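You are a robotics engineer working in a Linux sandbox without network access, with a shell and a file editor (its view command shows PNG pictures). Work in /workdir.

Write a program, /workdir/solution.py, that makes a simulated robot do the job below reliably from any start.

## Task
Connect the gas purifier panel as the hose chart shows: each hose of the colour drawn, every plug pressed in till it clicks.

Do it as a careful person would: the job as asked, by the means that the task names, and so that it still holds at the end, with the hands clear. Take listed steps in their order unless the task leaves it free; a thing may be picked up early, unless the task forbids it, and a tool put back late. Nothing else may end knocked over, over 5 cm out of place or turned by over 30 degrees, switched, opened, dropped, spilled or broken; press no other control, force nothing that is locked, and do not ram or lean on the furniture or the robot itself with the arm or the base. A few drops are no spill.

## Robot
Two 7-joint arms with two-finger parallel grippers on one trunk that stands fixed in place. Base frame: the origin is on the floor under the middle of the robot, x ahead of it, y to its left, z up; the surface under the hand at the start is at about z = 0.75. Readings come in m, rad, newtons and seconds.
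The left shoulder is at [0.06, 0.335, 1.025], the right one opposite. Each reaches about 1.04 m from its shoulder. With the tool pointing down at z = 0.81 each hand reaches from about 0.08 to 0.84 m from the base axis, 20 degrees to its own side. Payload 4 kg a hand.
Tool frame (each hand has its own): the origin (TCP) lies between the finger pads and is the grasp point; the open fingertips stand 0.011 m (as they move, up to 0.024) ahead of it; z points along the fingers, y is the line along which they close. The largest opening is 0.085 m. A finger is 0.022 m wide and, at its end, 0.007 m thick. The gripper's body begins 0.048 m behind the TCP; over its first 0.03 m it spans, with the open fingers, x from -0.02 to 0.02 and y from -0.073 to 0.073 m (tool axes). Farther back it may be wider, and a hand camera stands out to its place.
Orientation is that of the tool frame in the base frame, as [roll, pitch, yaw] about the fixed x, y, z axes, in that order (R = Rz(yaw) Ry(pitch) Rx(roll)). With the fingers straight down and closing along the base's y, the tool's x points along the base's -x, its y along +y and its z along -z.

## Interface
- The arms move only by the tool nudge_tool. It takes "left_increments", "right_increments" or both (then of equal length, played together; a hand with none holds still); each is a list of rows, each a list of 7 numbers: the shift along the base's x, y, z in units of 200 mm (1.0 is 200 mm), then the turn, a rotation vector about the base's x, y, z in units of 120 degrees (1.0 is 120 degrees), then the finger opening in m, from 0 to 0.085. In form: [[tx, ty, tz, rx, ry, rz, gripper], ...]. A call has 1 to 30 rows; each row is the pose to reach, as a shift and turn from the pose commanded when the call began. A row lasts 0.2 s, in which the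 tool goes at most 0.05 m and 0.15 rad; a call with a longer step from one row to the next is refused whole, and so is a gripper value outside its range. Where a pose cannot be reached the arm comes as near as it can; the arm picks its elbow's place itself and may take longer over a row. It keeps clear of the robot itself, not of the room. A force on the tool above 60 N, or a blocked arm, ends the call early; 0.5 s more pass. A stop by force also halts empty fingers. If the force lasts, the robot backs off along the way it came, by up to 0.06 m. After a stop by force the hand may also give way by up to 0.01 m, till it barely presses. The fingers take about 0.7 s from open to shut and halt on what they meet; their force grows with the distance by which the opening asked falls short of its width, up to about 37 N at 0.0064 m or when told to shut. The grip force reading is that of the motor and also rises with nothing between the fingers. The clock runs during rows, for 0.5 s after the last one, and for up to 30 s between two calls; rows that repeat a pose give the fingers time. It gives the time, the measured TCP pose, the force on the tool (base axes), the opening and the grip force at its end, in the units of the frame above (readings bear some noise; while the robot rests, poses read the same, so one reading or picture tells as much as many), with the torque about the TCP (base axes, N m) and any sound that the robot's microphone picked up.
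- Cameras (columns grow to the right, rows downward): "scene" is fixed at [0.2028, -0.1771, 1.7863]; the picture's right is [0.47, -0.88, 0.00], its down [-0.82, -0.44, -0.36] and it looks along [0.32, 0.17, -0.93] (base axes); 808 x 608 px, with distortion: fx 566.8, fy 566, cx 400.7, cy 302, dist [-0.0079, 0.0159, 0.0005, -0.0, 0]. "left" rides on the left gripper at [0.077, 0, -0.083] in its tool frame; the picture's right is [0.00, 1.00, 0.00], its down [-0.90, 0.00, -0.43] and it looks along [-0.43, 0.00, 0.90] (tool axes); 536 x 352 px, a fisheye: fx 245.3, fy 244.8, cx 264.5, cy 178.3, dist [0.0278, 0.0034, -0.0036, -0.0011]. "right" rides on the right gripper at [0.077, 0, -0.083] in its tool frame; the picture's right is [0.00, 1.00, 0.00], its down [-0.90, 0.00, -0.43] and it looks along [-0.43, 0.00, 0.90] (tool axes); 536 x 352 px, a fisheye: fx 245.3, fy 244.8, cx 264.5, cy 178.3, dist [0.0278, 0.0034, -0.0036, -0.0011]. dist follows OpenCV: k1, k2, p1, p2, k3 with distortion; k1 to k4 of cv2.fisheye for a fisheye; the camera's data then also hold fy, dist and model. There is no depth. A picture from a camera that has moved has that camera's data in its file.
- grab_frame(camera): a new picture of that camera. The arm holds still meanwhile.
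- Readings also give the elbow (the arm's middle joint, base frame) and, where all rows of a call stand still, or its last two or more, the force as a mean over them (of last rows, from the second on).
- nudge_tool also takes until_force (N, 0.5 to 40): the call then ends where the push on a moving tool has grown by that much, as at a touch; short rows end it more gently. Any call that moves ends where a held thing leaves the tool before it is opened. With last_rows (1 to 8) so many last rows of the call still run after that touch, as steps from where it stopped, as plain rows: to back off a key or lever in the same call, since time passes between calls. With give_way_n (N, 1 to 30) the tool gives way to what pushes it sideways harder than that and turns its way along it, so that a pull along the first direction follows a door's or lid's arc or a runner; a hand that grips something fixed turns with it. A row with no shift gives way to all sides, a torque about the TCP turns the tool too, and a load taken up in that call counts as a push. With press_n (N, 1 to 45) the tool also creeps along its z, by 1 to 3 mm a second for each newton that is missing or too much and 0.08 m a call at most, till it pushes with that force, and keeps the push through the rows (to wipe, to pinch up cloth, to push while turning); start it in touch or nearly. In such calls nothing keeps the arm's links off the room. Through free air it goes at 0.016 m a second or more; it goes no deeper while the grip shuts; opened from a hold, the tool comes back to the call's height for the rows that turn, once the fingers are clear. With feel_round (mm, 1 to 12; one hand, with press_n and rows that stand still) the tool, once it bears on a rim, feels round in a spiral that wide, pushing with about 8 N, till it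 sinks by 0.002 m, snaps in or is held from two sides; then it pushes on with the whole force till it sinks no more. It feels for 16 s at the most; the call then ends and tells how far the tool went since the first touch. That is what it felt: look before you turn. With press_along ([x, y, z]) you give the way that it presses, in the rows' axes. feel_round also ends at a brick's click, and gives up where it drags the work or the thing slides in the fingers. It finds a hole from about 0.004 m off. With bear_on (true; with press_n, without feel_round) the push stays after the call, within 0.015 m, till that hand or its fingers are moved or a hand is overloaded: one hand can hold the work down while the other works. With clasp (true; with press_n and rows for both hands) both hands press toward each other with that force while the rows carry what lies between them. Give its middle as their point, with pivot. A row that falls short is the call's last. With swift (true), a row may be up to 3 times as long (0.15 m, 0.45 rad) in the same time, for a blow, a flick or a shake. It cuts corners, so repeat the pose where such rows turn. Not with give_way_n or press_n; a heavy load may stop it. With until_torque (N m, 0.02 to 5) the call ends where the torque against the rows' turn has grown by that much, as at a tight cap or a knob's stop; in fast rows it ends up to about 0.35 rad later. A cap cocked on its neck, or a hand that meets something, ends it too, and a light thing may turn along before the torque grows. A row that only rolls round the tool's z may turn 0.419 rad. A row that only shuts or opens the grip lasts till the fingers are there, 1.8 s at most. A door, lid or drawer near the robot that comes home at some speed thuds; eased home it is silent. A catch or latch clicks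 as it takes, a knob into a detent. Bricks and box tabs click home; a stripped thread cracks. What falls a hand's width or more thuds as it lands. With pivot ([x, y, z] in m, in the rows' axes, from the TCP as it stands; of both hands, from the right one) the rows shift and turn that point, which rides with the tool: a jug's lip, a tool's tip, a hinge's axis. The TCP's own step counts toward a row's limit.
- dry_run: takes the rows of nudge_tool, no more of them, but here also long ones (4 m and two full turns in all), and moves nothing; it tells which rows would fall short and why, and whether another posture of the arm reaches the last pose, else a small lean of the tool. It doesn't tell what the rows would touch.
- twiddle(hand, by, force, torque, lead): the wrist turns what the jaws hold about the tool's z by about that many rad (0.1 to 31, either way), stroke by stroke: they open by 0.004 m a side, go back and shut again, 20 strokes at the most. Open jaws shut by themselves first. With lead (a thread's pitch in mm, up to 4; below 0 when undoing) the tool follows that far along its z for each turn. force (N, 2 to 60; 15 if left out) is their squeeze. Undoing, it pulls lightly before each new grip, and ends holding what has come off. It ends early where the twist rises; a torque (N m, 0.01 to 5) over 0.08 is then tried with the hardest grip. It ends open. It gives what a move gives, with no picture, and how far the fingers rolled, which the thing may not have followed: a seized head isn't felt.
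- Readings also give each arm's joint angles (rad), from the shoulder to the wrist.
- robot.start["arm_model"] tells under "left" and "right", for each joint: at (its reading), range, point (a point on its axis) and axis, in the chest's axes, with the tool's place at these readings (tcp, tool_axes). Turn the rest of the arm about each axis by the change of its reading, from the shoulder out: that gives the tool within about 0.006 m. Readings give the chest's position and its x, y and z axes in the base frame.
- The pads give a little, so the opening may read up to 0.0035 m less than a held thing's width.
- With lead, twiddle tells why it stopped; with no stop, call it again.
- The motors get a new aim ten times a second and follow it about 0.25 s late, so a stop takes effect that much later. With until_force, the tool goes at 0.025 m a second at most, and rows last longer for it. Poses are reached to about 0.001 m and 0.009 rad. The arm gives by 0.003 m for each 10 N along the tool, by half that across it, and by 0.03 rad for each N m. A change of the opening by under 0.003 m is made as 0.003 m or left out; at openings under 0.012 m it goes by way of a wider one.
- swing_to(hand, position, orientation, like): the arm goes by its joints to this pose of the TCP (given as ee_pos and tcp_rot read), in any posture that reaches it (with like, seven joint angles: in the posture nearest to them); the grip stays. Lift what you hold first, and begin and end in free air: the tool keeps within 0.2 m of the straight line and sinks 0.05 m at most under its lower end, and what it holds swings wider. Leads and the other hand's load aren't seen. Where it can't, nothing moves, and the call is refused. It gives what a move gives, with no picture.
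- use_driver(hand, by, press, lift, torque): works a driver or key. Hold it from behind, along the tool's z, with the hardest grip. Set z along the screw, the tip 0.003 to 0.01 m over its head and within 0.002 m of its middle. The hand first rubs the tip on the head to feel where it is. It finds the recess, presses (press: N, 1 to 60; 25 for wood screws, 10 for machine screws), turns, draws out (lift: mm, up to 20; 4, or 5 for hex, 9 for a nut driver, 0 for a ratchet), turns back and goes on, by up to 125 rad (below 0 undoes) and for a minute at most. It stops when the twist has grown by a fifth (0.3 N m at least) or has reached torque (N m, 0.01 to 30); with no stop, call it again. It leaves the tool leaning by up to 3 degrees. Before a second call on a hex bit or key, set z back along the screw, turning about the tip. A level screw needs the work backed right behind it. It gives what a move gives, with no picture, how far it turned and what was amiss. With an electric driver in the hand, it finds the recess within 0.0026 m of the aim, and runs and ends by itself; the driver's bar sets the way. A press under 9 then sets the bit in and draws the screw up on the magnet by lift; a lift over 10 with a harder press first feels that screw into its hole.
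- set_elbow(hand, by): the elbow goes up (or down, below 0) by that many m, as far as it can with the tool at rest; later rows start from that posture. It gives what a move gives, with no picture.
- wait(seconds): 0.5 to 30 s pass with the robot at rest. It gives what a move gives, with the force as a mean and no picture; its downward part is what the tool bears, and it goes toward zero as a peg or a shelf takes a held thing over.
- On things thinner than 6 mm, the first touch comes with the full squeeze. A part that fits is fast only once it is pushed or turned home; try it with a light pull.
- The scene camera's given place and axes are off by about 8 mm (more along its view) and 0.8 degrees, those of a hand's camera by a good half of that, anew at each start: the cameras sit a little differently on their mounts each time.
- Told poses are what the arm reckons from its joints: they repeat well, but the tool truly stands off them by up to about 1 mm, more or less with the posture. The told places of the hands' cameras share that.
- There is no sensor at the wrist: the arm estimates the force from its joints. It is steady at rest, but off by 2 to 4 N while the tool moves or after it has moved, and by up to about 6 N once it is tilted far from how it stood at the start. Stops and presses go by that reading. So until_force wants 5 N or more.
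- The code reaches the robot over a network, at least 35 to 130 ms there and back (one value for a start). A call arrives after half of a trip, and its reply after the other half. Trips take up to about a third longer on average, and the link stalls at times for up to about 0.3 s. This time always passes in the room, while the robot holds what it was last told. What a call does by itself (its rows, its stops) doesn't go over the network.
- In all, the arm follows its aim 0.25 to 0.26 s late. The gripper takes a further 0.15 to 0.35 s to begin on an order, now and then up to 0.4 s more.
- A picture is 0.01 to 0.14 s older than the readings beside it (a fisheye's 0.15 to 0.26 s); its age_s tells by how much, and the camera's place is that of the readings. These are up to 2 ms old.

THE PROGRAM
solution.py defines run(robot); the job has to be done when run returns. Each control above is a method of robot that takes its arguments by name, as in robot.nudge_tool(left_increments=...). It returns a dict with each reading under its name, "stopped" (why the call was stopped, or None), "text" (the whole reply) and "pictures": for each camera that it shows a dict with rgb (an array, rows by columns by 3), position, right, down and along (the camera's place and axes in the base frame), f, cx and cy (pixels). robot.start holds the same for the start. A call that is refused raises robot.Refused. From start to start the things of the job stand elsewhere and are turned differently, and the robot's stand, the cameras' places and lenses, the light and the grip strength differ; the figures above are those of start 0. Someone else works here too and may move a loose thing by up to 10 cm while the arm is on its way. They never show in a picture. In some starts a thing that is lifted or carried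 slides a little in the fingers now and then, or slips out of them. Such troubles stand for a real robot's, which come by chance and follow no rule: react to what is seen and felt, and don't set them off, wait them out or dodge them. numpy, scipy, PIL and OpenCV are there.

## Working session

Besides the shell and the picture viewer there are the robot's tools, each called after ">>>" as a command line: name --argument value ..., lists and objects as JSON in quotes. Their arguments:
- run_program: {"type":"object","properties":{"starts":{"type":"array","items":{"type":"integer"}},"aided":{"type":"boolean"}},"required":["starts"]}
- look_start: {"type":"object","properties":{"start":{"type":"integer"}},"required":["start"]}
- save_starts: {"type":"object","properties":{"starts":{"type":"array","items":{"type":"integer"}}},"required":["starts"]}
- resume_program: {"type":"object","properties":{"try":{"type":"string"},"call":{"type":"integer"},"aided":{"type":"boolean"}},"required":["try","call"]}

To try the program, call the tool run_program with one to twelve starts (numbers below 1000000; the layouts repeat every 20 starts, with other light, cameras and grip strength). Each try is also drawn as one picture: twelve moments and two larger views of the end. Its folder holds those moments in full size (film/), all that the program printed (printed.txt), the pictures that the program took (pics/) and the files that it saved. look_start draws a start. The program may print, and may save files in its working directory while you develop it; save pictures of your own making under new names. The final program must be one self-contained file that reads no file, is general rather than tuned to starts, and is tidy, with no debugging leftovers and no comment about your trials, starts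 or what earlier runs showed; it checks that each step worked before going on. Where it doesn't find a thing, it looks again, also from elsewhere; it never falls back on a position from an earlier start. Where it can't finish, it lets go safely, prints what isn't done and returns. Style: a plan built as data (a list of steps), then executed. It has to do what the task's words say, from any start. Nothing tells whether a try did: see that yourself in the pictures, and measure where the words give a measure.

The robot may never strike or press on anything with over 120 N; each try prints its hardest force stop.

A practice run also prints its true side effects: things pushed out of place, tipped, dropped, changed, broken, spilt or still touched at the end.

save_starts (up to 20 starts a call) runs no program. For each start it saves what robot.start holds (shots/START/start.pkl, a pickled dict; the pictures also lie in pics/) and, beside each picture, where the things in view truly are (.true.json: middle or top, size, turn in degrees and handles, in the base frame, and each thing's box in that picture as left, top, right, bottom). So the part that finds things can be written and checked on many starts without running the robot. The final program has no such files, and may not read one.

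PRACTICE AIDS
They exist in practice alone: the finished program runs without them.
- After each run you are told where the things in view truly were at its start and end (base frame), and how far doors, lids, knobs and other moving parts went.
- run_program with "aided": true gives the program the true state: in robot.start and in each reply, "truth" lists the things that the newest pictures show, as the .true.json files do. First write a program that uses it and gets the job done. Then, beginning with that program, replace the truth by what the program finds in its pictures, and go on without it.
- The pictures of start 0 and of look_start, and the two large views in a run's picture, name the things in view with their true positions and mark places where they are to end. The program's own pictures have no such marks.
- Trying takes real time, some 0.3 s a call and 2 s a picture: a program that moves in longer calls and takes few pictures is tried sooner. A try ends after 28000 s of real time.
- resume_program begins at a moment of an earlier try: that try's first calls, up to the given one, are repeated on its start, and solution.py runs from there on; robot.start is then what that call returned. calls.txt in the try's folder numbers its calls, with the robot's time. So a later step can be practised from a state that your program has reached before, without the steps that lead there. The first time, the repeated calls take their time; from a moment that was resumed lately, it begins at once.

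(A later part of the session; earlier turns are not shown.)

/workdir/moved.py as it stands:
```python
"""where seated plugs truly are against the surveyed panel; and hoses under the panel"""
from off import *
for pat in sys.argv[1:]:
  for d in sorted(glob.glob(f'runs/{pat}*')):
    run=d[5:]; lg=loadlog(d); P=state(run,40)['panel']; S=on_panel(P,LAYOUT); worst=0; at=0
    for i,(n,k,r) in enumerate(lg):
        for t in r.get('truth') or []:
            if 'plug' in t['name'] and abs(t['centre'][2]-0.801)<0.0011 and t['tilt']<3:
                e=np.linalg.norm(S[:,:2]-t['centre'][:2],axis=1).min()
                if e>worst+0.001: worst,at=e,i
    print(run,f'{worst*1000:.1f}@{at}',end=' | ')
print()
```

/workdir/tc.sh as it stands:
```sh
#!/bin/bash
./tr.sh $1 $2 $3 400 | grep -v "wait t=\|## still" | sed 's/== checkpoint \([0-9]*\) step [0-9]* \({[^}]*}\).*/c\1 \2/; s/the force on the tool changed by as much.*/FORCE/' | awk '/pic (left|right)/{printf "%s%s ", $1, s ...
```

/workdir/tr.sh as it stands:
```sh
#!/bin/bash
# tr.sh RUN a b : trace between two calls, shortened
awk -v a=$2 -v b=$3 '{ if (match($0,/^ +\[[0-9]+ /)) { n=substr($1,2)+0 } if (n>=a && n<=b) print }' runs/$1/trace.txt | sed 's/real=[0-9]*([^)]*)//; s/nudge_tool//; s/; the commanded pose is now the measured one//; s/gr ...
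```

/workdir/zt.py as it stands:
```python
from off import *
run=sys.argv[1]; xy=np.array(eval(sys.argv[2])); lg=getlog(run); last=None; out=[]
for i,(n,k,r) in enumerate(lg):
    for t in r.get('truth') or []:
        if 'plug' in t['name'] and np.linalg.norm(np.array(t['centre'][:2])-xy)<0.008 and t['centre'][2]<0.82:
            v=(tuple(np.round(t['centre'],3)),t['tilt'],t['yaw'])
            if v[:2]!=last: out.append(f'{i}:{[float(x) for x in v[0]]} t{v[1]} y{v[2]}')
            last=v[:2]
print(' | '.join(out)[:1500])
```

>>> run_program --starts '[59,39,74,34,94,81,83,82,89,93,88,92]' --aided true

```text
start 59: the program ran to its end; ended at 1143 s after 641 calls; force stops 0; side effects: none; picture: runs/040_start59/film.png
truly, at the start (base frame, m): brown gas hose middle [0.501, 0.24, 0.753]; brown hose plug middle [0.424, 0.277, 0.757], turned -102.0 degrees; brown hose plug middle [0.416, 0.238, 0.757], turned -102.0 degrees; brown gas hose middle [0.47, -0.167, 0.753]; brown hose plug middle [0.412, -0.104, 0.757], turned -124.0 degrees; brown hose plug middle [0.39, -0.138, 0.757], turned -124.0 degrees; brown gas hose middle [0.855, -0.253, 0.755]; brown hose plug middle [0.773, -0.228, 0.758], turned -93.0 degrees; brown hose plug middle [0.771, -0.269, 0.757], turned -94.0 degrees; red gas hose middle [0.695, 0.378, 0.753]; red hose plug middle [0.616, 0.41, 0.757], turned -99.0 degrees; red hose plug middle [0.61, 0.371, 0.757], turned -99.0 degrees; red gas hose middle [0.78, -0.225, 0.753]; red hose plug middle [0.697, -0.203, 0.757], turned -91.0 degrees; red hose plug middle [0.697, -0.243, 0.757], turned -92.0 degrees; blue gas hose middle [0.81, 0.343, 0.753]
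truly, at the end (base frame, m): brown gas hose middle [0.67, 0.049, 0.851]; brown hose plug middle [0.666, 0.14, 0.801], turned -149.0 degrees; brown hose plug middle [0.614, -0.016, 0.801], turned -40.0 degrees; brown gas hose middle [0.627, 0.173, 0.88]; brown hose plug middle [0.614, 0.14, 0.801], turned -39.0 degrees; brown hose plug middle [0.654, 0.212, 0.801], turned 164.0 degrees; brown gas hose middle [0.701, -0.043, 0.834]; brown hose plug middle [0.666, -0.016, 0.801], turned -112.0 degrees; brown hose plug middle [0.655, -0.088, 0.801], turned 33.0 degrees; red gas hose middle [0.535, 0.194, 0.872]; red hose plug middle [0.51, 0.14, 0.801], turned -32.0 degrees; red hose plug middle [0.588, 0.212, 0.801], turned 147.0 degrees; red gas hose middle [0.574, -0.02, 0.837]; red hose plug middle [0.51, -0.016, 0.801], turned -104.0 degrees; red hose plug middle [0.588, -0.088, 0.801], turned 58.0 degrees; blue gas hose middle [0.532, 0.178, 0.88]
HELIUM to MOISTURE IN: the brown plug gave way to the hand
HELIUM to MOISTURE IN: the brown plug gave way to the hand
AIR to DUST IN: the blue plug gave way to the hand
DUST OUT to FLAME: the blue plug is no longer where it was
DUST OUT to FLAME: the plug did not click into DUST OUT
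HYDROGEN to CARBON IN: the red plug gave way to the hand
open [] real 1987

start 39: the program ran to its end; ended at 1305 s after 735 calls; force stops 0; side effects: none; picture: runs/040_start39/film.png
truly, at the start (base frame, m): brown gas hose middle [0.501, 0.241, 0.753]; brown hose plug middle [0.424, 0.277, 0.757], turned -102.0 degrees; brown hose plug middle [0.416, 0.238, 0.757], turned -102.0 degrees; brown gas hose middle [0.471, -0.167, 0.753]; brown hose plug middle [0.412, -0.104, 0.757], turned -124.0 degrees; brown hose plug middle [0.39, -0.137, 0.757], turned -124.0 degrees; brown gas hose middle [0.855, -0.253, 0.755]; brown hose plug middle [0.773, -0.228, 0.758], turned -93.0 degrees; brown hose plug middle [0.771, -0.268, 0.757], turned -94.0 degrees; red gas hose middle [0.695, 0.379, 0.753]; red hose plug middle [0.615, 0.411, 0.757], turned -99.0 degrees; red hose plug middle [0.61, 0.371, 0.757], turned -99.0 degrees; red gas hose middle [0.78, -0.225, 0.753]; red hose plug middle [0.698, -0.203, 0.757], turned -91.0 degrees; red hose plug middle [0.697, -0.243, 0.757], turned -91.0 degrees; blue gas hose middle [0.81, 0.344, 0.753]
truly, at the end (base frame, m): brown gas hose middle [0.614, 0.203, 0.841]; brown hose plug middle [0.608, 0.139, 0.801], turned -74.0 degrees; brown hose plug middle [0.647, 0.211, 0.801], turned -126.0 degrees; brown gas hose middle [0.619, 0.066, 0.866]; brown hose plug middle [0.61, -0.017, 0.801], turned -1.0 degrees; brown hose plug middle [0.66, 0.139, 0.801], turned 168.0 degrees; brown gas hose middle [0.697, -0.044, 0.835]; brown hose plug middle [0.661, -0.017, 0.801], turned -107.0 degrees; brown hose plug middle [0.65, -0.089, 0.801], turned 5.0 degrees; red gas hose middle [0.529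, 0.192, 0.873]; red hose plug middle [0.504, 0.138, 0.801], turned -34.0 degrees; red hose plug middle [0.581, 0.211, 0.801], turned 148.0 degrees; red gas hose middle [0.569, -0.023, 0.852]; red hose plug middle [0.505, -0.018, 0.801], turned -103.0 degrees; red hose plug middle [0.584, -0.089, 0.801], turned 55.0 degrees; blue gas hose middle [0.526, 0.176, 0.88]
OXYGEN OUT to CARRIER: the brown plug has shifted in the fingers
OXYGEN OUT to CARRIER: a hand did not get to its place (stopped in row 6 (left hand): the force on the tool changed by as much as was asked; the commanded pose now lies on the row's line, as far along as the tool got)
OXYGEN OUT to CARRIER: a hand did not get to its place (stopped in row 6 (left hand): the force on the tool changed by as much as was asked; the commanded pose now lies on the row's line, as far along as the tool got)
OXYGEN IN to MOISTURE OUT: the hose is caught
OXYGEN IN to MOISTURE OUT: the brown plug gave way to the hand
OXYGEN IN to MOISTURE OUT: the brown plug gave way to the hand
AIR to DUST IN: the blue plug gave way to the hand
DUST OUT to FLAME: the blue plug is no longer where it was
DUST OUT to FLAME: the blue plug gave way to the hand
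DUST OUT to FLAME: the plug did not click into DUST OUT
HYDROGEN to CARBON IN: the red plug gave way to the hand
open [] real 2265

start 74: the program ran to its end; ended at 1025 s after 586 calls; force stops 0; side effects: none; picture: runs/040_start74/film.png
truly, at the start (base frame, m): brown gas hose middle [0.608, 0.283, 0.753]; brown hose plug middle [0.523, 0.27, 0.757], turned -68.0 degrees; brown hose plug middle [0.538, 0.233, 0.757], turned -68.0 degrees; brown gas hose middle [0.59, -0.312, 0.753]; brown hose plug middle [0.509, -0.283, 0.757], turned -96.0 degrees; brown hose plug middle [0.505, -0.323, 0.757], turned -96.0 degrees; brown gas hose middle [0.82, -0.313, 0.753]; brown hose plug middle [0.742, -0.278, 0.757], turned -101.0 degrees; brown hose plug middle [0.735, -0.317, 0.757], turned -101.0 degrees; red gas hose middle [0.447, 0.355, 0.753]; red hose plug middle [0.362, 0.335, 0.757], turned -58.0 degrees; red hose plug middle [0.383, 0.301, 0.757], turned -58.0 degrees; red gas hose middle [0.776, -0.188, 0.753]; red hose plug middle [0.708, -0.132, 0.757], turned -96.0 degrees; red hose plug middle [0.703, -0.172, 0.757], turned -97.0 degrees; blue gas hose middle [0.786, 0.293, 0.753]
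truly, at the end (base frame, m): brown gas hose middle [0.626, 0.002, 0.84]; brown hose plug middle [0.623, 0.092, 0.801], turned 159.0 degrees; brown hose plug middle [0.57, -0.063, 0.801], turned -35.0 degrees; brown gas hose middle [0.558, 0.134, 0.821]; brown hose plug middle [0.571, 0.093, 0.801], turned -43.0 degrees; brown hose plug middle [0.611, 0.165, 0.801], turned 171.0 degrees; brown gas hose middle [0.58, -0.1, 0.826]; brown hose plug middle [0.61, -0.135, 0.801], turned -3.0 degrees; brown hose plug middle [0.622, -0.063, 0.801], turned -148.0 degrees; red gas hose middle [0.495, 0.146, 0.874]; red hose plug middle [0.467, 0.094, 0.801], turned -43.0 degrees; red hose plug middle [0.545, 0.165, 0.801], turned 134.0 degrees; red gas hose middle [0.528, -0.076, 0.845]; red hose plug middle [0.466, -0.062, 0.801], turned -132.0 degrees; red hose plug middle [0.544, -0.135, 0.801], turned 36.0 degrees; blue gas hose middle [0.534, 0.156, 0.848]
HELIUM to MOISTURE IN: the brown plug gave way to the hand
DUST OUT to FLAME: the blue plug gave way to the hand
DUST OUT to FLAME: a hand did not get to its place (out of reach)
open [] real 1828

start 34: the program ran to its end; ended at 985 s after 567 calls; force stops 0; side effects: none; picture: runs/040_start34/film.png
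truly, at the start (base frame, m): brown gas hose middle [0.608, 0.283, 0.753]; brown hose plug middle [0.523, 0.27, 0.757], turned -68.0 degrees; brown hose plug middle [0.538, 0.233, 0.757], turned -68.0 degrees; brown gas hose middle [0.59, -0.312, 0.753]; brown hose plug middle [0.509, -0.283, 0.757], turned -96.0 degrees; brown hose plug middle [0.505, -0.323, 0.757], turned -96.0 degrees; brown gas hose middle [0.82, -0.313, 0.753]; brown hose plug middle [0.742, -0.278, 0.757], turned -101.0 degrees; brown hose plug middle [0.735, -0.317, 0.757], turned -101.0 degrees; red gas hose middle [0.447, 0.355, 0.753]; red hose plug middle [0.362, 0.335, 0.757], turned -58.0 degrees; red hose plug middle [0.383, 0.301, 0.757], turned -58.0 degrees; red gas hose middle [0.776, -0.188, 0.753]; red hose plug middle [0.708, -0.132, 0.757], turned -96.0 degrees; red hose plug middle [0.703, -0.172, 0.757], turned -97.0 degrees; blue gas hose middle [0.786, 0.293, 0.753]
truly, at the end (base frame, m): brown gas hose middle [0.556, 0.155, 0.83]; brown hose plug middle [0.571, 0.093, 0.803], turned -31.0 degrees; brown hose plug middle [0.611, 0.165, 0.801], turned -178.0 degrees; brown gas hose middle [0.581, 0.02, 0.865]; brown hose plug middle [0.57, -0.063, 0.801], turned -3.0 degrees; brown hose plug middle [0.623, 0.093, 0.801], turned 170.0 degrees; brown gas hose middle [0.576, -0.1, 0.841]; brown hose plug middle [0.609, -0.135, 0.801], turned -4.0 degrees; brown hose plug middle [0.622, -0.063, 0.801], turned -144.0 degrees; red gas hose middle [0.5, 0.143, 0.876]; red hose plug middle [0.467, 0.094, 0.801], turned -44.0 degrees; red hose plug middle [0.546, 0.165, 0.802], turned 130.0 degrees; red gas hose middle [0.53, -0.077, 0.849]; red hose plug middle [0.466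, -0.062, 0.801], turned -131.0 degrees; red hose plug middle [0.543, -0.135, 0.801], turned 32.0 degrees; blue gas hose middle [0.535, 0.132, 0.834]
OXYGEN OUT to CARRIER: the brown plug gave way to the hand
OXYGEN IN to MOISTURE OUT: the brown plug gave way to the hand
HELIUM to MOISTURE IN: the brown plug gave way to the hand
HYDROGEN to CARBON IN: the red plug gave way to the hand
HYDROGEN to CARBON IN: a hand did not get to its place (out of reach)
open [] real 1722

start 94: the program ran to its end; ended at 1032 s after 616 calls; force stops 0; side effects: none; picture: runs/040_start94/film.png
truly, at the start (base frame, m): brown gas hose middle [0.608, 0.283, 0.753]; brown hose plug middle [0.523, 0.27, 0.757], turned -68.0 degrees; brown hose plug middle [0.538, 0.233, 0.757], turned -68.0 degrees; brown gas hose middle [0.59, -0.312, 0.753]; brown hose plug middle [0.509, -0.283, 0.757], turned -96.0 degrees; brown hose plug middle [0.505, -0.323, 0.757], turned -96.0 degrees; brown gas hose middle [0.82, -0.313, 0.753]; brown hose plug middle [0.742, -0.278, 0.757], turned -101.0 degrees; brown hose plug middle [0.735, -0.317, 0.757], turned -101.0 degrees; red gas hose middle [0.447, 0.355, 0.753]; red hose plug middle [0.362, 0.335, 0.757], turned -58.0 degrees; red hose plug middle [0.383, 0.301, 0.757], turned -58.0 degrees; red gas hose middle [0.776, -0.188, 0.753]; red hose plug middle [0.708, -0.132, 0.757], turned -96.0 degrees; red hose plug middle [0.703, -0.172, 0.757], turned -97.0 degrees; blue gas hose middle [0.786, 0.293, 0.753]
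truly, at the end (base frame, m): brown gas hose middle [0.558, 0.154, 0.825]; brown hose plug middle [0.571, 0.094, 0.802], turned -26.0 degrees; brown hose plug middle [0.611, 0.165, 0.801], turned 178.0 degrees; brown gas hose middle [0.581, 0.02, 0.865]; brown hose plug middle [0.57, -0.063, 0.801], turned -2.0 degrees; brown hose plug middle [0.623, 0.093, 0.801], turned 169.0 degrees; brown gas hose middle [0.576, -0.1, 0.841]; brown hose plug middle [0.609, -0.135, 0.801], turned -3.0 degrees; brown hose plug middle [0.622, -0.063, 0.801], turned -148.0 degrees; red gas hose middle [0.497, 0.144, 0.875]; red hose plug middle [0.467, 0.094, 0.801], turned -44.0 degrees; red hose plug middle [0.545, 0.166, 0.801], turned 146.0 degrees; red gas hose middle [0.529, -0.077, 0.849]; red hose plug middle [0.466, -0.062, 0.801], turned -130.0 degrees; red hose plug middle [0.543, -0.135, 0.801], turned 35.0 degrees; blue gas hose middle [0.536, 0.13, 0.832]
OXYGEN IN to MOISTURE OUT: the brown plug gave way to the hand
HELIUM to MOISTURE IN: the brown plug gave way to the hand
HYDROGEN to CARBON IN: the red plug gave way to the hand
HYDROGEN to CARBON IN: the plug did not click into HYDROGEN
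open [] real 1821

start 81: the program ran to its end; ended at 963 s after 557 calls; force stops 0; side effects: none; picture: runs/040_start81/film.png
truly, at the start (base frame, m): brown gas hose middle [0.453, 0.1, 0.753]; brown hose plug middle [0.384, 0.151, 0.757], turned -113.0 degrees; brown hose plug middle [0.368, 0.114, 0.757], turned -113.0 degrees; brown gas hose middle [0.64, -0.283, 0.753]; brown hose plug middle [0.588, -0.277, 0.757], turned -88.0 degrees; brown hose plug middle [0.589, -0.317, 0.757], turned -88.0 degrees; brown gas hose middle [0.815, -0.264, 0.753]; brown hose plug middle [0.73, -0.274, 0.757], turned -71.0 degrees; brown hose plug middle [0.744, -0.311, 0.757], turned -70.0 degrees; red gas hose middle [0.474, 0.287, 0.753]; red hose plug middle [0.406, 0.339, 0.757], turned -114.0 degrees; red hose plug middle [0.39, 0.303, 0.757], turned -115.0 degrees; red gas hose middle [0.731, -0.237, 0.753]; red hose plug middle [0.647, -0.226, 0.757], turned -84.0 degrees; red hose plug middle [0.651, -0.266, 0.757], turned -84.0 degrees; blue gas hose middle [0.74, 0.292, 0.753]
truly, at the end (base frame, m): brown gas hose middle [0.678, 0.13, 0.846]; brown hose plug middle [0.659, 0.182, 0.801], turned -86.0 degrees; brown hose plug middle [0.617, 0.111, 0.801], turned -76.0 degrees; brown gas hose middle [0.668, 0.027, 0.833]; brown hose plug middle [0.669, 0.11, 0.801], turned 152.0 degrees; brown hose plug middle [0.613, -0.045, 0.801], turned 23.0 degrees; brown gas hose middle [0.7, -0.074, 0.838]; brown hose plug middle [0.665, -0.046, 0.801], turned -103.0 degrees; brown hose plug middle [0.651, -0.118, 0.801], turned 14.0 degrees; red gas hose middle [0.577, 0.116, 0.837]; red hose plug middle [0.593, 0.184, 0.801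], turned 126.0 degrees; red hose plug middle [0.513, 0.114, 0.801], turned -78.0 degrees; red gas hose middle [0.535, -0.094, 0.876]; red hose plug middle [0.585, -0.117, 0.801], turned 42.0 degrees; red hose plug middle [0.509, -0.042, 0.801], turned -163.0 degrees; blue gas hose middle [0.581, 0.147, 0.828]
AIR to DUST IN: the blue plug gave way to the hand
CARBON OUT to FUEL: the red plug gave way to the hand
CARBON OUT to FUEL: the red plug gave way to the hand
HYDROGEN to CARBON IN: a hand did not get to its place (out of reach)
open [] real 1612

start 83: the program ran to its end; ended at 861 s after 485 calls; force stops 0; side effects: none; picture: runs/040_start83/film.png
truly, at the start (base frame, m): brown gas hose middle [0.526, 0.02, 0.753]; brown hose plug middle [0.466, 0.08, 0.758], turned -122.0 degrees; brown hose plug middle [0.445, 0.047, 0.757], turned -122.0 degrees; brown gas hose middle [0.543, -0.324, 0.753]; brown hose plug middle [0.464, -0.356, 0.757], turned -54.0 degrees; brown hose plug middle [0.487, -0.389, 0.757], turned -54.0 degrees; brown gas hose middle [0.791, -0.391, 0.753]; brown hose plug middle [0.707, -0.376, 0.758], turned -86.0 degrees; brown hose plug middle [0.709, -0.416, 0.757], turned -87.0 degrees; red gas hose middle [0.627, 0.192, 0.753]; red hose plug middle [0.558, 0.243, 0.757], turned -113.0 degrees; red hose plug middle [0.543, 0.207, 0.757], turned -114.0 degrees; red gas hose middle [0.815, -0.302, 0.753]; red hose plug middle [0.73, -0.291, 0.757], turned -81.0 degrees; red hose plug middle [0.735, -0.331, 0.757], turned -82.0 degrees; blue gas hose middle [0.789, 0.174, 0.753]
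truly, at the end (base frame, m): brown gas hose middle [0.634, 0.04, 0.85]; brown hose plug middle [0.649, 0.004, 0.801], turned 27.0 degrees; brown hose plug middle [0.69, 0.075, 0.801], turned -176.0 degrees; brown gas hose middle [0.705, -0.08, 0.836]; brown hose plug middle [0.701, 0.003, 0.801], turned -146.0 degrees; brown hose plug middle [0.647, -0.152, 0.801], turned 15.0 degrees; brown gas hose middle [0.659, -0.19, 0.823]; brown hose plug middle [0.686, -0.225, 0.801], turned -3.0 degrees; brown hose plug middle [0.699, -0.153, 0.801], turned -148.0 degrees; red gas hose middle [0.614, 0.018, 0.851]; red hose plug middle [0.624, 0.076, 0.801], turned 122.0 degrees; red hose plug middle [0.545, 0.005, 0.801], turned -78.0 degrees; red gas hose middle [0.606, -0.155, 0.839]; red hose plug middle [0.543, -0.151, 0.801], turned -106.0 degrees; red hose plug middle [0.62, -0.224, 0.801], turned 55.0 degrees; blue gas hose middle [0.61, 0.029, 0.852]
open [] real 1574

start 82: the program ran to its end; ended at 1010 s after 599 calls; force stops 0; side effects: none; picture: runs/040_start82/film.png
truly, at the start (base frame, m): brown gas hose middle [0.423, 0.17, 0.753]; brown hose plug middle [0.347, 0.208, 0.758], turned -102.0 degrees; brown hose plug middle [0.338, 0.169, 0.758], turned -104.0 degrees; brown gas hose middle [0.443, -0.239, 0.753]; brown hose plug middle [0.363, -0.208, 0.757], turned -98.0 degrees; brown hose plug middle [0.358, -0.248, 0.757], turned -98.0 degrees; brown gas hose middle [0.807, -0.288, 0.753]; brown hose plug middle [0.729, -0.254, 0.757], turned -100.0 degrees; brown hose plug middle [0.722, -0.293, 0.757], turned -101.0 degrees; red gas hose middle [0.471, 0.329, 0.753]; red hose plug middle [0.391, 0.3, 0.757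], turned -56.0 degrees; red hose plug middle [0.413, 0.266, 0.757], turned -56.0 degrees; red gas hose middle [0.75, -0.225, 0.753]; red hose plug middle [0.67, -0.205, 0.757], turned -98.0 degrees; red hose plug middle [0.664, -0.244, 0.757], turned -99.0 degrees; blue gas hose middle [0.827, 0.273, 0.787]
truly, at the end (base frame, m): brown gas hose middle [0.585, 0.122, 0.846]; brown hose plug middle [0.564, 0.169, 0.801], turned 146.0 degrees; brown hose plug middle [0.526, 0.097, 0.801], turned -57.0 degrees; brown gas hose middle [0.538, 0.022, 0.866]; brown hose plug middle [0.529, -0.059, 0.801], turned 0.0 degrees; brown hose plug middle [0.578, 0.098, 0.801], turned 169.0 degrees; brown gas hose middle [0.616, -0.097, 0.839]; brown hose plug middle [0.581, -0.058, 0.801], turned 139.0 degrees; brown hose plug middle [0.571, -0.131, 0.801], turned 22.0 degrees; red gas hose middle [0.451, 0.141, 0.878]; red hose plug middle [0.422, 0.094, 0.801], turned -25.0 degrees; red hose plug middle [0.498, 0.168, 0.801], turned 143.0 degrees; red gas hose middle [0.488, -0.067, 0.852]; red hose plug middle [0.425, -0.062, 0.801], turned -76.0 degrees; red hose plug middle [0.505, -0.132, 0.801], turned 35.0 degrees; blue gas hose middle [0.45, 0.132, 0.88]
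OXYGEN OUT to CARRIER: the brown plug has shifted in the fingers
OXYGEN IN to MOISTURE OUT: the brown plug gave way to the hand
AIR to DUST IN: the blue plug gave way to the hand
HYDROGEN to CARBON IN: the red plug gave way to the hand
open [] real 1736

start 89: the program ran to its end; ended at 884 s after 548 calls; force stops 0; side effects: none; picture: runs/040_start89/film.png
truly, at the start (base frame, m): brown gas hose middle [0.549, 0.317, 0.753]; brown hose plug middle [0.477, 0.345, 0.757], turned -112.0 degrees; brown hose plug middle [0.462, 0.308, 0.757], turned -112.0 degrees; brown gas hose middle [0.494, -0.117, 0.753]; brown hose plug middle [0.426, -0.065, 0.757], turned -114.0 degrees; brown hose plug middle [0.41, -0.101, 0.757], turned -114.0 degrees; brown gas hose middle [0.796, -0.218, 0.753]; brown hose plug middle [0.72, -0.179, 0.757], turned -104.0 degrees; brown hose plug middle [0.71, -0.218, 0.757], turned -104.0 degrees; red gas hose middle [0.587, 0.426, 0.753]; red hose plug middle [0.503, 0.438, 0.757], turned -84.0 degrees; red hose plug middle [0.507, 0.398, 0.757], turned -85.0 degrees; red gas hose middle [0.808, -0.119, 0.753]; red hose plug middle [0.728, -0.089, 0.757], turned -97.0 degrees; red hose plug middle [0.723, -0.129, 0.757], turned -97.0 degrees; blue gas hose middle [0.827, 0.39, 0.753]
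truly, at the end (base frame, m): brown gas hose middle [0.693, 0.219, 0.847]; brown hose plug middle [0.682, 0.272, 0.801], turned 169.0 degrees; brown hose plug middle [0.641, 0.201, 0.801], turned -58.0 degrees; brown gas hose middle [0.65, 0.128, 0.864]; brown hose plug middle [0.641, 0.045, 0.801], turned -2.0 degrees; brown hose plug middle [0.693, 0.2, 0.801], turned 172.0 degrees; brown gas hose middle [0.652, 0.008, 0.843]; brown hose plug middle [0.68, -0.028, 0.801], turned -4.0 degrees; brown hose plug middle [0.693, 0.044, 0.801], turned -139.0 degrees; red gas hose middle [0.565, 0.251, 0.868]; red hose plug middle [0.537, 0.201, 0.801], turned -31.0 degrees; red hose plug middle [0.616, 0.273, 0.801], turned -121.0 degrees; red gas hose middle [0.601, 0.039, 0.849]; red hose plug middle [0.537, 0.045, 0.801], turned -103.0 degrees; red hose plug middle [0.614, -0.027, 0.801], turned 59.0 degrees; blue gas hose middle [0.606, 0.236, 0.826]
OXYGEN IN to MOISTURE OUT: the brown plug gave way to the hand
HYDROGEN to CARBON IN: the red plug gave way to the hand
HYDROGEN to CARBON IN: the red plug gave way to the hand
HYDROGEN to CARBON IN: the red plug gave way to the hand
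open [] real 1537

start 93: the program ran to its end; ended at 1115 s after 656 calls; force stops 0; side effects: none; picture: runs/040_start93/film.png
truly, at the start (base frame, m): brown gas hose middle [0.526, 0.18, 0.753]; brown hose plug middle [0.455, 0.223, 0.757], turned -112.0 degrees; brown hose plug middle [0.44, 0.186, 0.757], turned -112.0 degrees; brown gas hose middle [0.503, -0.222, 0.753]; brown hose plug middle [0.416, -0.22, 0.757], turned -68.0 degrees; brown hose plug middle [0.431, -0.257, 0.757], turned -68.0 degrees; brown gas hose middle [0.877, -0.304, 0.753]; brown hose plug middle [0.791, -0.308, 0.757], turned -74.0 degrees; brown hose plug middle [0.802, -0.347, 0.757], turned -74.0 degrees; red gas hose middle [0.608, 0.267, 0.753]; red hose plug middle [0.529, 0.297, 0.757], turned -97.0 degrees; red hose plug middle [0.523, 0.258, 0.757], turned -98.0 degrees; red gas hose middle [0.794, -0.256, 0.753]; red hose plug middle [0.707, -0.248, 0.757], turned -76.0 degrees; red hose plug middle [0.717, -0.286, 0.757], turned -76.0 degrees; blue gas hose middle [0.774, 0.288, 0.753]
truly, at the end (base frame, m): brown gas hose middle [0.69, -0.038, 0.84]; brown hose plug middle [0.693, 0.052, 0.801], turned 154.0 degrees; brown hose plug middle [0.63, -0.1, 0.801], turned -29.0 degrees; brown gas hose middle [0.703, 0.076, 0.839]; brown hose plug middle [0.686, 0.125, 0.801], turned -174.0 degrees; brown hose plug middle [0.641, 0.056, 0.801], turned -20.0 degrees; brown gas hose middle [0.714, -0.133, 0.833]; brown hose plug middle [0.682, -0.103, 0.801], turned -112.0 degrees; brown hose plug middle [0.665, -0.174, 0.801], turned 27.0 degrees; red gas hose middle [0.566, 0.115, 0.873]; red hose plug middle [0.537, 0.063, 0.801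], turned -35.0 degrees; red hose plug middle [0.621, 0.13, 0.801], turned 142.0 degrees; red gas hose middle [0.591, -0.119, 0.824]; red hose plug middle [0.526, -0.092, 0.801], turned -122.0 degrees; red hose plug middle [0.599, -0.17, 0.801], turned 57.0 degrees; blue gas hose middle [0.563, 0.099, 0.88]
OXYGEN OUT to CARRIER: a hand did not get to its place (out of reach)
AIR to DUST IN: the blue plug gave way to the hand
DUST OUT to FLAME: the blue plug gave way to the hand
DUST OUT to FLAME: a plug slipped out of the fingers
DUST OUT to FLAME: the plug did not click into FLAME
DUST OUT to FLAME: a hand did not get to its place (stopped in row 6 (left hand): the force on the tool changed by as much as was asked; the commanded pose now lies on the row's line, as far along as the tool got)
DUST OUT to FLAME: a hand did not get to its place (stopped in row 6 (left hand): the force on the tool changed by as much as was asked; the commanded pose now lies on the row's line, as far along as the tool got)
HYDROGEN to CARBON IN: the red plug gave way to the hand
open [] real 1974

start 88: the program ran to its end; ended at 883 s after 496 calls; force stops 0; side effects: none; picture: runs/040_start88/film.png
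truly, at the start (base frame, m): brown gas hose middle [0.631, 0.252, 0.753]; brown hose plug middle [0.549, 0.274, 0.757], turned -91.0 degrees; brown hose plug middle [0.548, 0.234, 0.757], turned -92.0 degrees; brown gas hose middle [0.486, -0.142, 0.753]; brown hose plug middle [0.402, -0.157, 0.757], turned -67.0 degrees; brown hose plug middle [0.418, -0.194, 0.757], turned -67.0 degrees; brown gas hose middle [0.829, -0.291, 0.753]; brown hose plug middle [0.744, -0.282, 0.757], turned -82.0 degrees; brown hose plug middle [0.75, -0.322, 0.757], turned -83.0 degrees; red gas hose middle [0.535, 0.305, 0.753]; red hose plug middle [0.453, 0.326, 0.757], turned -94.0 degrees; red hose plug middle [0.451, 0.286, 0.757], turned -94.0 degrees; red gas hose middle [0.848, -0.217, 0.753]; red hose plug middle [0.764, -0.2, 0.757], turned -87.0 degrees; red hose plug middle [0.766, -0.24, 0.757], turned -88.0 degrees; blue gas hose middle [0.787, 0.297, 0.753]
truly, at the end (base frame, m): brown gas hose middle [0.682, 0.013, 0.842]; brown hose plug middle [0.679, 0.104, 0.801], turned 162.0 degrees; brown hose plug middle [0.625, -0.051, 0.801], turned -37.0 degrees; brown gas hose middle [0.69, 0.135, 0.846]; brown hose plug middle [0.668, 0.176, 0.801], turned -143.0 degrees; brown hose plug middle [0.627, 0.105, 0.801], turned -38.0 degrees; brown gas hose middle [0.713, -0.08, 0.837]; brown hose plug middle [0.677, -0.052, 0.801], turned -105.0 degrees; brown hose plug middle [0.665, -0.124, 0.801], turned 18.0 degrees; red gas hose middle [0.587, 0.109, 0.837]; red hose plug middle [0.602, 0.177, 0.801], turned 124.0 degrees; red hose plug middle [0.523, 0.106, 0.801], turned -75.0 degrees; red gas hose middle [0.585, -0.056, 0.842]; red hose plug middle [0.521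, -0.05, 0.801], turned -106.0 degrees; red hose plug middle [0.599, -0.123, 0.801], turned 60.0 degrees; blue gas hose middle [0.592, 0.142, 0.83]
open [] real 1502

start 92: the program ran to its end; ended at 991 s after 585 calls; force stops 0; side effects: none; picture: runs/040_start92/film.png
truly, at the start (base frame, m): brown gas hose middle [0.494, 0.186, 0.753]; brown hose plug middle [0.429, 0.242, 0.757], turned -118.0 degrees; brown hose plug middle [0.411, 0.207, 0.758], turned -118.0 degrees; brown gas hose middle [0.457, -0.243, 0.753]; brown hose plug middle [0.372, -0.245, 0.757], turned -75.0 degrees; brown hose plug middle [0.382, -0.284, 0.757], turned -75.0 degrees; brown gas hose middle [0.842, -0.287, 0.753]; brown hose plug middle [0.764, -0.256, 0.757], turned -98.0 degrees; brown hose plug middle [0.759, -0.295, 0.757], turned -98.0 degrees; red gas hose middle [0.649, 0.315, 0.753]; red hose plug middle [0.583, 0.347, 0.757], turned -107.0 degrees; red hose plug middle [0.571, 0.309, 0.757], turned -107.0 degrees; red gas hose middle [0.747, -0.244, 0.753]; red hose plug middle [0.673, -0.202, 0.757], turned -106.0 degrees; red hose plug middle [0.662, -0.241, 0.757], turned -106.0 degrees; blue gas hose middle [0.777, 0.301, 0.753]
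truly, at the end (base frame, m): brown gas hose middle [0.643, 0.004, 0.852]; brown hose plug middle [0.641, 0.093, 0.801], turned -148.0 degrees; brown hose plug middle [0.586, -0.062, 0.801], turned -37.0 degrees; brown gas hose middle [0.651, 0.12, 0.837]; brown hose plug middle [0.63, 0.166, 0.801], turned -146.0 degrees; brown hose plug middle [0.589, 0.094, 0.801], turned -23.0 degrees; brown gas hose middle [0.674, -0.099, 0.846]; brown hose plug middle [0.638, -0.063, 0.801], turned -107.0 degrees; brown hose plug middle [0.624, -0.134, 0.801], turned -95.0 degrees; red gas hose middle [0.52, 0.128, 0.875]; red hose plug middle [0.484, 0.096, 0.801], turned 50.0 degrees; red hose plug middle [0.564, 0.167, 0.801], turned 155.0 degrees; red gas hose middle [0.552, -0.071, 0.847]; red hose plug middle [0.481, -0.06, 0.801], turned -105.0 degrees; red hose plug middle [0.558, -0.133, 0.801], turned -68.0 degrees; blue gas hose middle [0.555, 0.123, 0.842]
HELIUM to MOISTURE IN: a hand did not get to its place (out of reach)
HYDROGEN to CARBON IN: the red plug gave way to the hand
HYDROGEN to CARBON IN: the red plug gave way to the hand
HYDROGEN to CARBON IN: the red plug gave way to the hand
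open [] real 1712
```

```bash
cd /workdir; cp -r src src_v7; python3 moved.py 040; python3 zt.py 040_start34 0.571,0.093; python3 zt.py 040_start34 0.546,0.165; python3 zt.py 040_start94 0.571,0.094; grep -c thud runs/040*/trace.txt | grep -v ":0"; grep -h "## lifted" runs/040*/trace.txt | cut -c1-40 | sort | uniq -c
```

```text
040_start34 1.2@242 | 040_start39 11.3@329 | 040_start59 5.3@141 | 040_start74 1.7@217 | 040_start81 1.1@463 | 040_start82 10.0@226 | 040_start83 1.8@66 | 040_start88 5.9@408 | 040_start89 1.9@66 | 040_start92 8.4@329 | 040_start93 1.3@147 | 040_start94 1.0@362 | 
229:[0.572, 0.094, 0.815] t1 y-30.0 | 230:[0.571, 0.093, 0.801] t1 y-32.0 | 292:[0.571, 0.093, 0.801] t0 y-32.0 | 555:[0.571, 0.093, 0.801] t1 y-32.0 | 556:[0.569, 0.097, 0.802] t13 y-29.0 | 557:[0.571, 0.093, 0.803] t1 y-31.0
551:[0.544, 0.164, 0.813] t1 y132.0 | 552:[0.546, 0.167, 0.806] t4 y131.0 | 553:[0.546, 0.165, 0.801] t1 y131.0 | 555:[0.546, 0.165, 0.802] t1 y130.0
217:[0.572, 0.094, 0.815] t2 y-27.0 | 218:[0.57, 0.093, 0.806] t4 y-28.0 | 219:[0.571, 0.093, 0.801] t0 y-28.0 | 609:[0.571, 0.094, 0.802] t2 y-26.0
     68   ## lifted 0.0 None
     10   ## lifted 0.08 None
      1   ## lifted 0.08 stopped in row 2 (right
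      1   ## lifted 0.08 stopped in row 3 (right
      4   ## lifted 0.08 stopped in row 5 (left 
      1   ## lifted 0.08 stopped in row 6 (left 
      6   ## lifted 0.12 None
      1   ## lifted 0.12 stopped in row 3 (left 
```

```bash
cd /workdir; ./tc.sh 040_start34 545 562 220; wc -l src/*.py; cat fin.py; cat mk.sh
```

```text
[545  t=956.8  r:[0.397, 0.095, 0.892] w=0.0285 F=[-0.6, -0.6, -0.5]  ]
[546  t=958.2  r:[0.377, -0.006, 0.982] w=0.0285 F=[-0.5, -1.0, 0.0]  ]
c546 {'left': 'along', 'right': None}
[547  t=959.8  l:[0.542, 0.176, 0.9] w=0.0147 F=[-1.3, 0.0, -0.8]  ]
[548l [549  t=961.3  l:[0.542, 0.176, 0.844] w=0.0147 F=[1.1, 0.5, -0.2]  ]
[550l ## slide [0.545, 0.165, 0.828] tilt 1.2 None inhand [0.9, 0.0, 19.9] 41.9 ERR [-0.3, -0.3, -0.8] ang 1.6 truetilt 2 slide -0.0 far 0.3 match 0.93
[551  t=962.2  l:[0.542, 0.175, 0.831] w=0.0147 F=[-0.7, 0.5, -0.3]  ]
[552  t=968.6  l:[0.543, 0.179, 0.823] w=0.0147 F=[-1.5, -0.6, 2.6] ['the left tool went since the first touch: [0.0013, 0.0037, -0.0075]', 'stopped in row 5 (left hand): it sank and bears again, or is held from two side
## pressed 6.9 None
[553  t=970.2  l:[0.544, 0.176, 0.819] w=0.0147 F=[-6.5, 3.4, 22.2] ['heard: snap'] ]
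## pressed 10.8 snap
[554  t=971.8  l:[0.544, 0.176, 0.819] w=0.0147 F=[-7.3, 4.2, 26.1]  ]
## pressed-after -1.2 10.8
[555  t=973.9  l:[0.544, 0.176, 0.82] w=0.0272 F=[-0.1, -0.2, 0.6]  ]
[556  t=975.7  l:[0.53, 0.226, 0.875] w=0.0272 F=[7.5, -16.3, -4.4]  ]
[557  t=976.7  l:[0.525, 0.243, 0.89] w=0.0275 F=[-1.0, 0.0, 0.1]  ]
!! HYDROGEN to CARBON IN: a hand did not get to its place (out of reach)
[558  t=978.2  l:[0.521, 0.258, 0.98] w=0.0275 F=[0.4, 0.3, -0.7]  ]
==== step 15 connect ['red', 'HYDROGEN', 'CARBON IN']
==== step 16 inspect []
[559  t=981.4  l:[0.505, 0.145, 0.98] w=0.0851 F=[-0.4, 0.3, -0.3] r:[0.504, -0.115, 0.98] w=0.0851 F=[-2.0, 0.8, 1.9]  ]
[560l [561r ==== step 17 connect ['brown', 'OXYGEN OUT', 'CARRIER']
==== step 18 connect ['brown', 'OXYGEN IN', 'MOISTURE OUT']
==== step 19 connect ['brown', 'HELIUM', 'MOISTURE IN']
==== step 20 connect ['blue', 'AIR', 'DUST IN']
==== step 21 connect ['blue', 'DUST OUT', 'FLAME']
==== step 22 connect ['red', 'CARBON OUT', 'FUEL']
==== step 23 connect ['red', 'HYDROGEN', 'CARBON IN']
==== step 24 inspect []
[562  t=982.9  l:[0.503, 0.145, 0.98] w=0.0851 F=[0.0, 0.3, -0.3] r:[0.504, -0.115, 0.98] w=0.0851 F=[-1.9, 0.7, 1.8]  ]
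  295 src/a_base.py
  167 src/b_view.py
  203 src/c_plug.py
  704 src/d_job.py
   55 src/dev.py
   25 src/rec.py
 1449 total
"""build the clean program"""
import re,glob
s=''.join(open(f).read() for f in sorted(glob.glob('src/[a-d]_*.py')))
out=[];depth=0
for l in s.split('\n'):
    if depth or re.match(r'\s*(note|checkpoint)\(',l):
        depth+=l.count('(')-l.count(')'); continue
    out.append(l)
s='\n'.join(out).replace('(self.missed + FORCE_WAY)','self.missed')
open('solution.py','w').write(s)
print(len(out),'lines; long:',[i+1 for i,l in enumerate(out) if len(l)>120])
#!/bin/bash
# usage: mk.sh 'RESUME=("019_start6",55); STOP=3'
cd /workdir; (cat src/[a-d]_*.py src/rec.py src/dev.py; echo 'RESUME=STOP=EXPERIMENT=None; FORCE_WAY=CYCLE=0; MAXCALLS=750'; echo "$1") > solution.py; python3 -m py_compile solution.py
```

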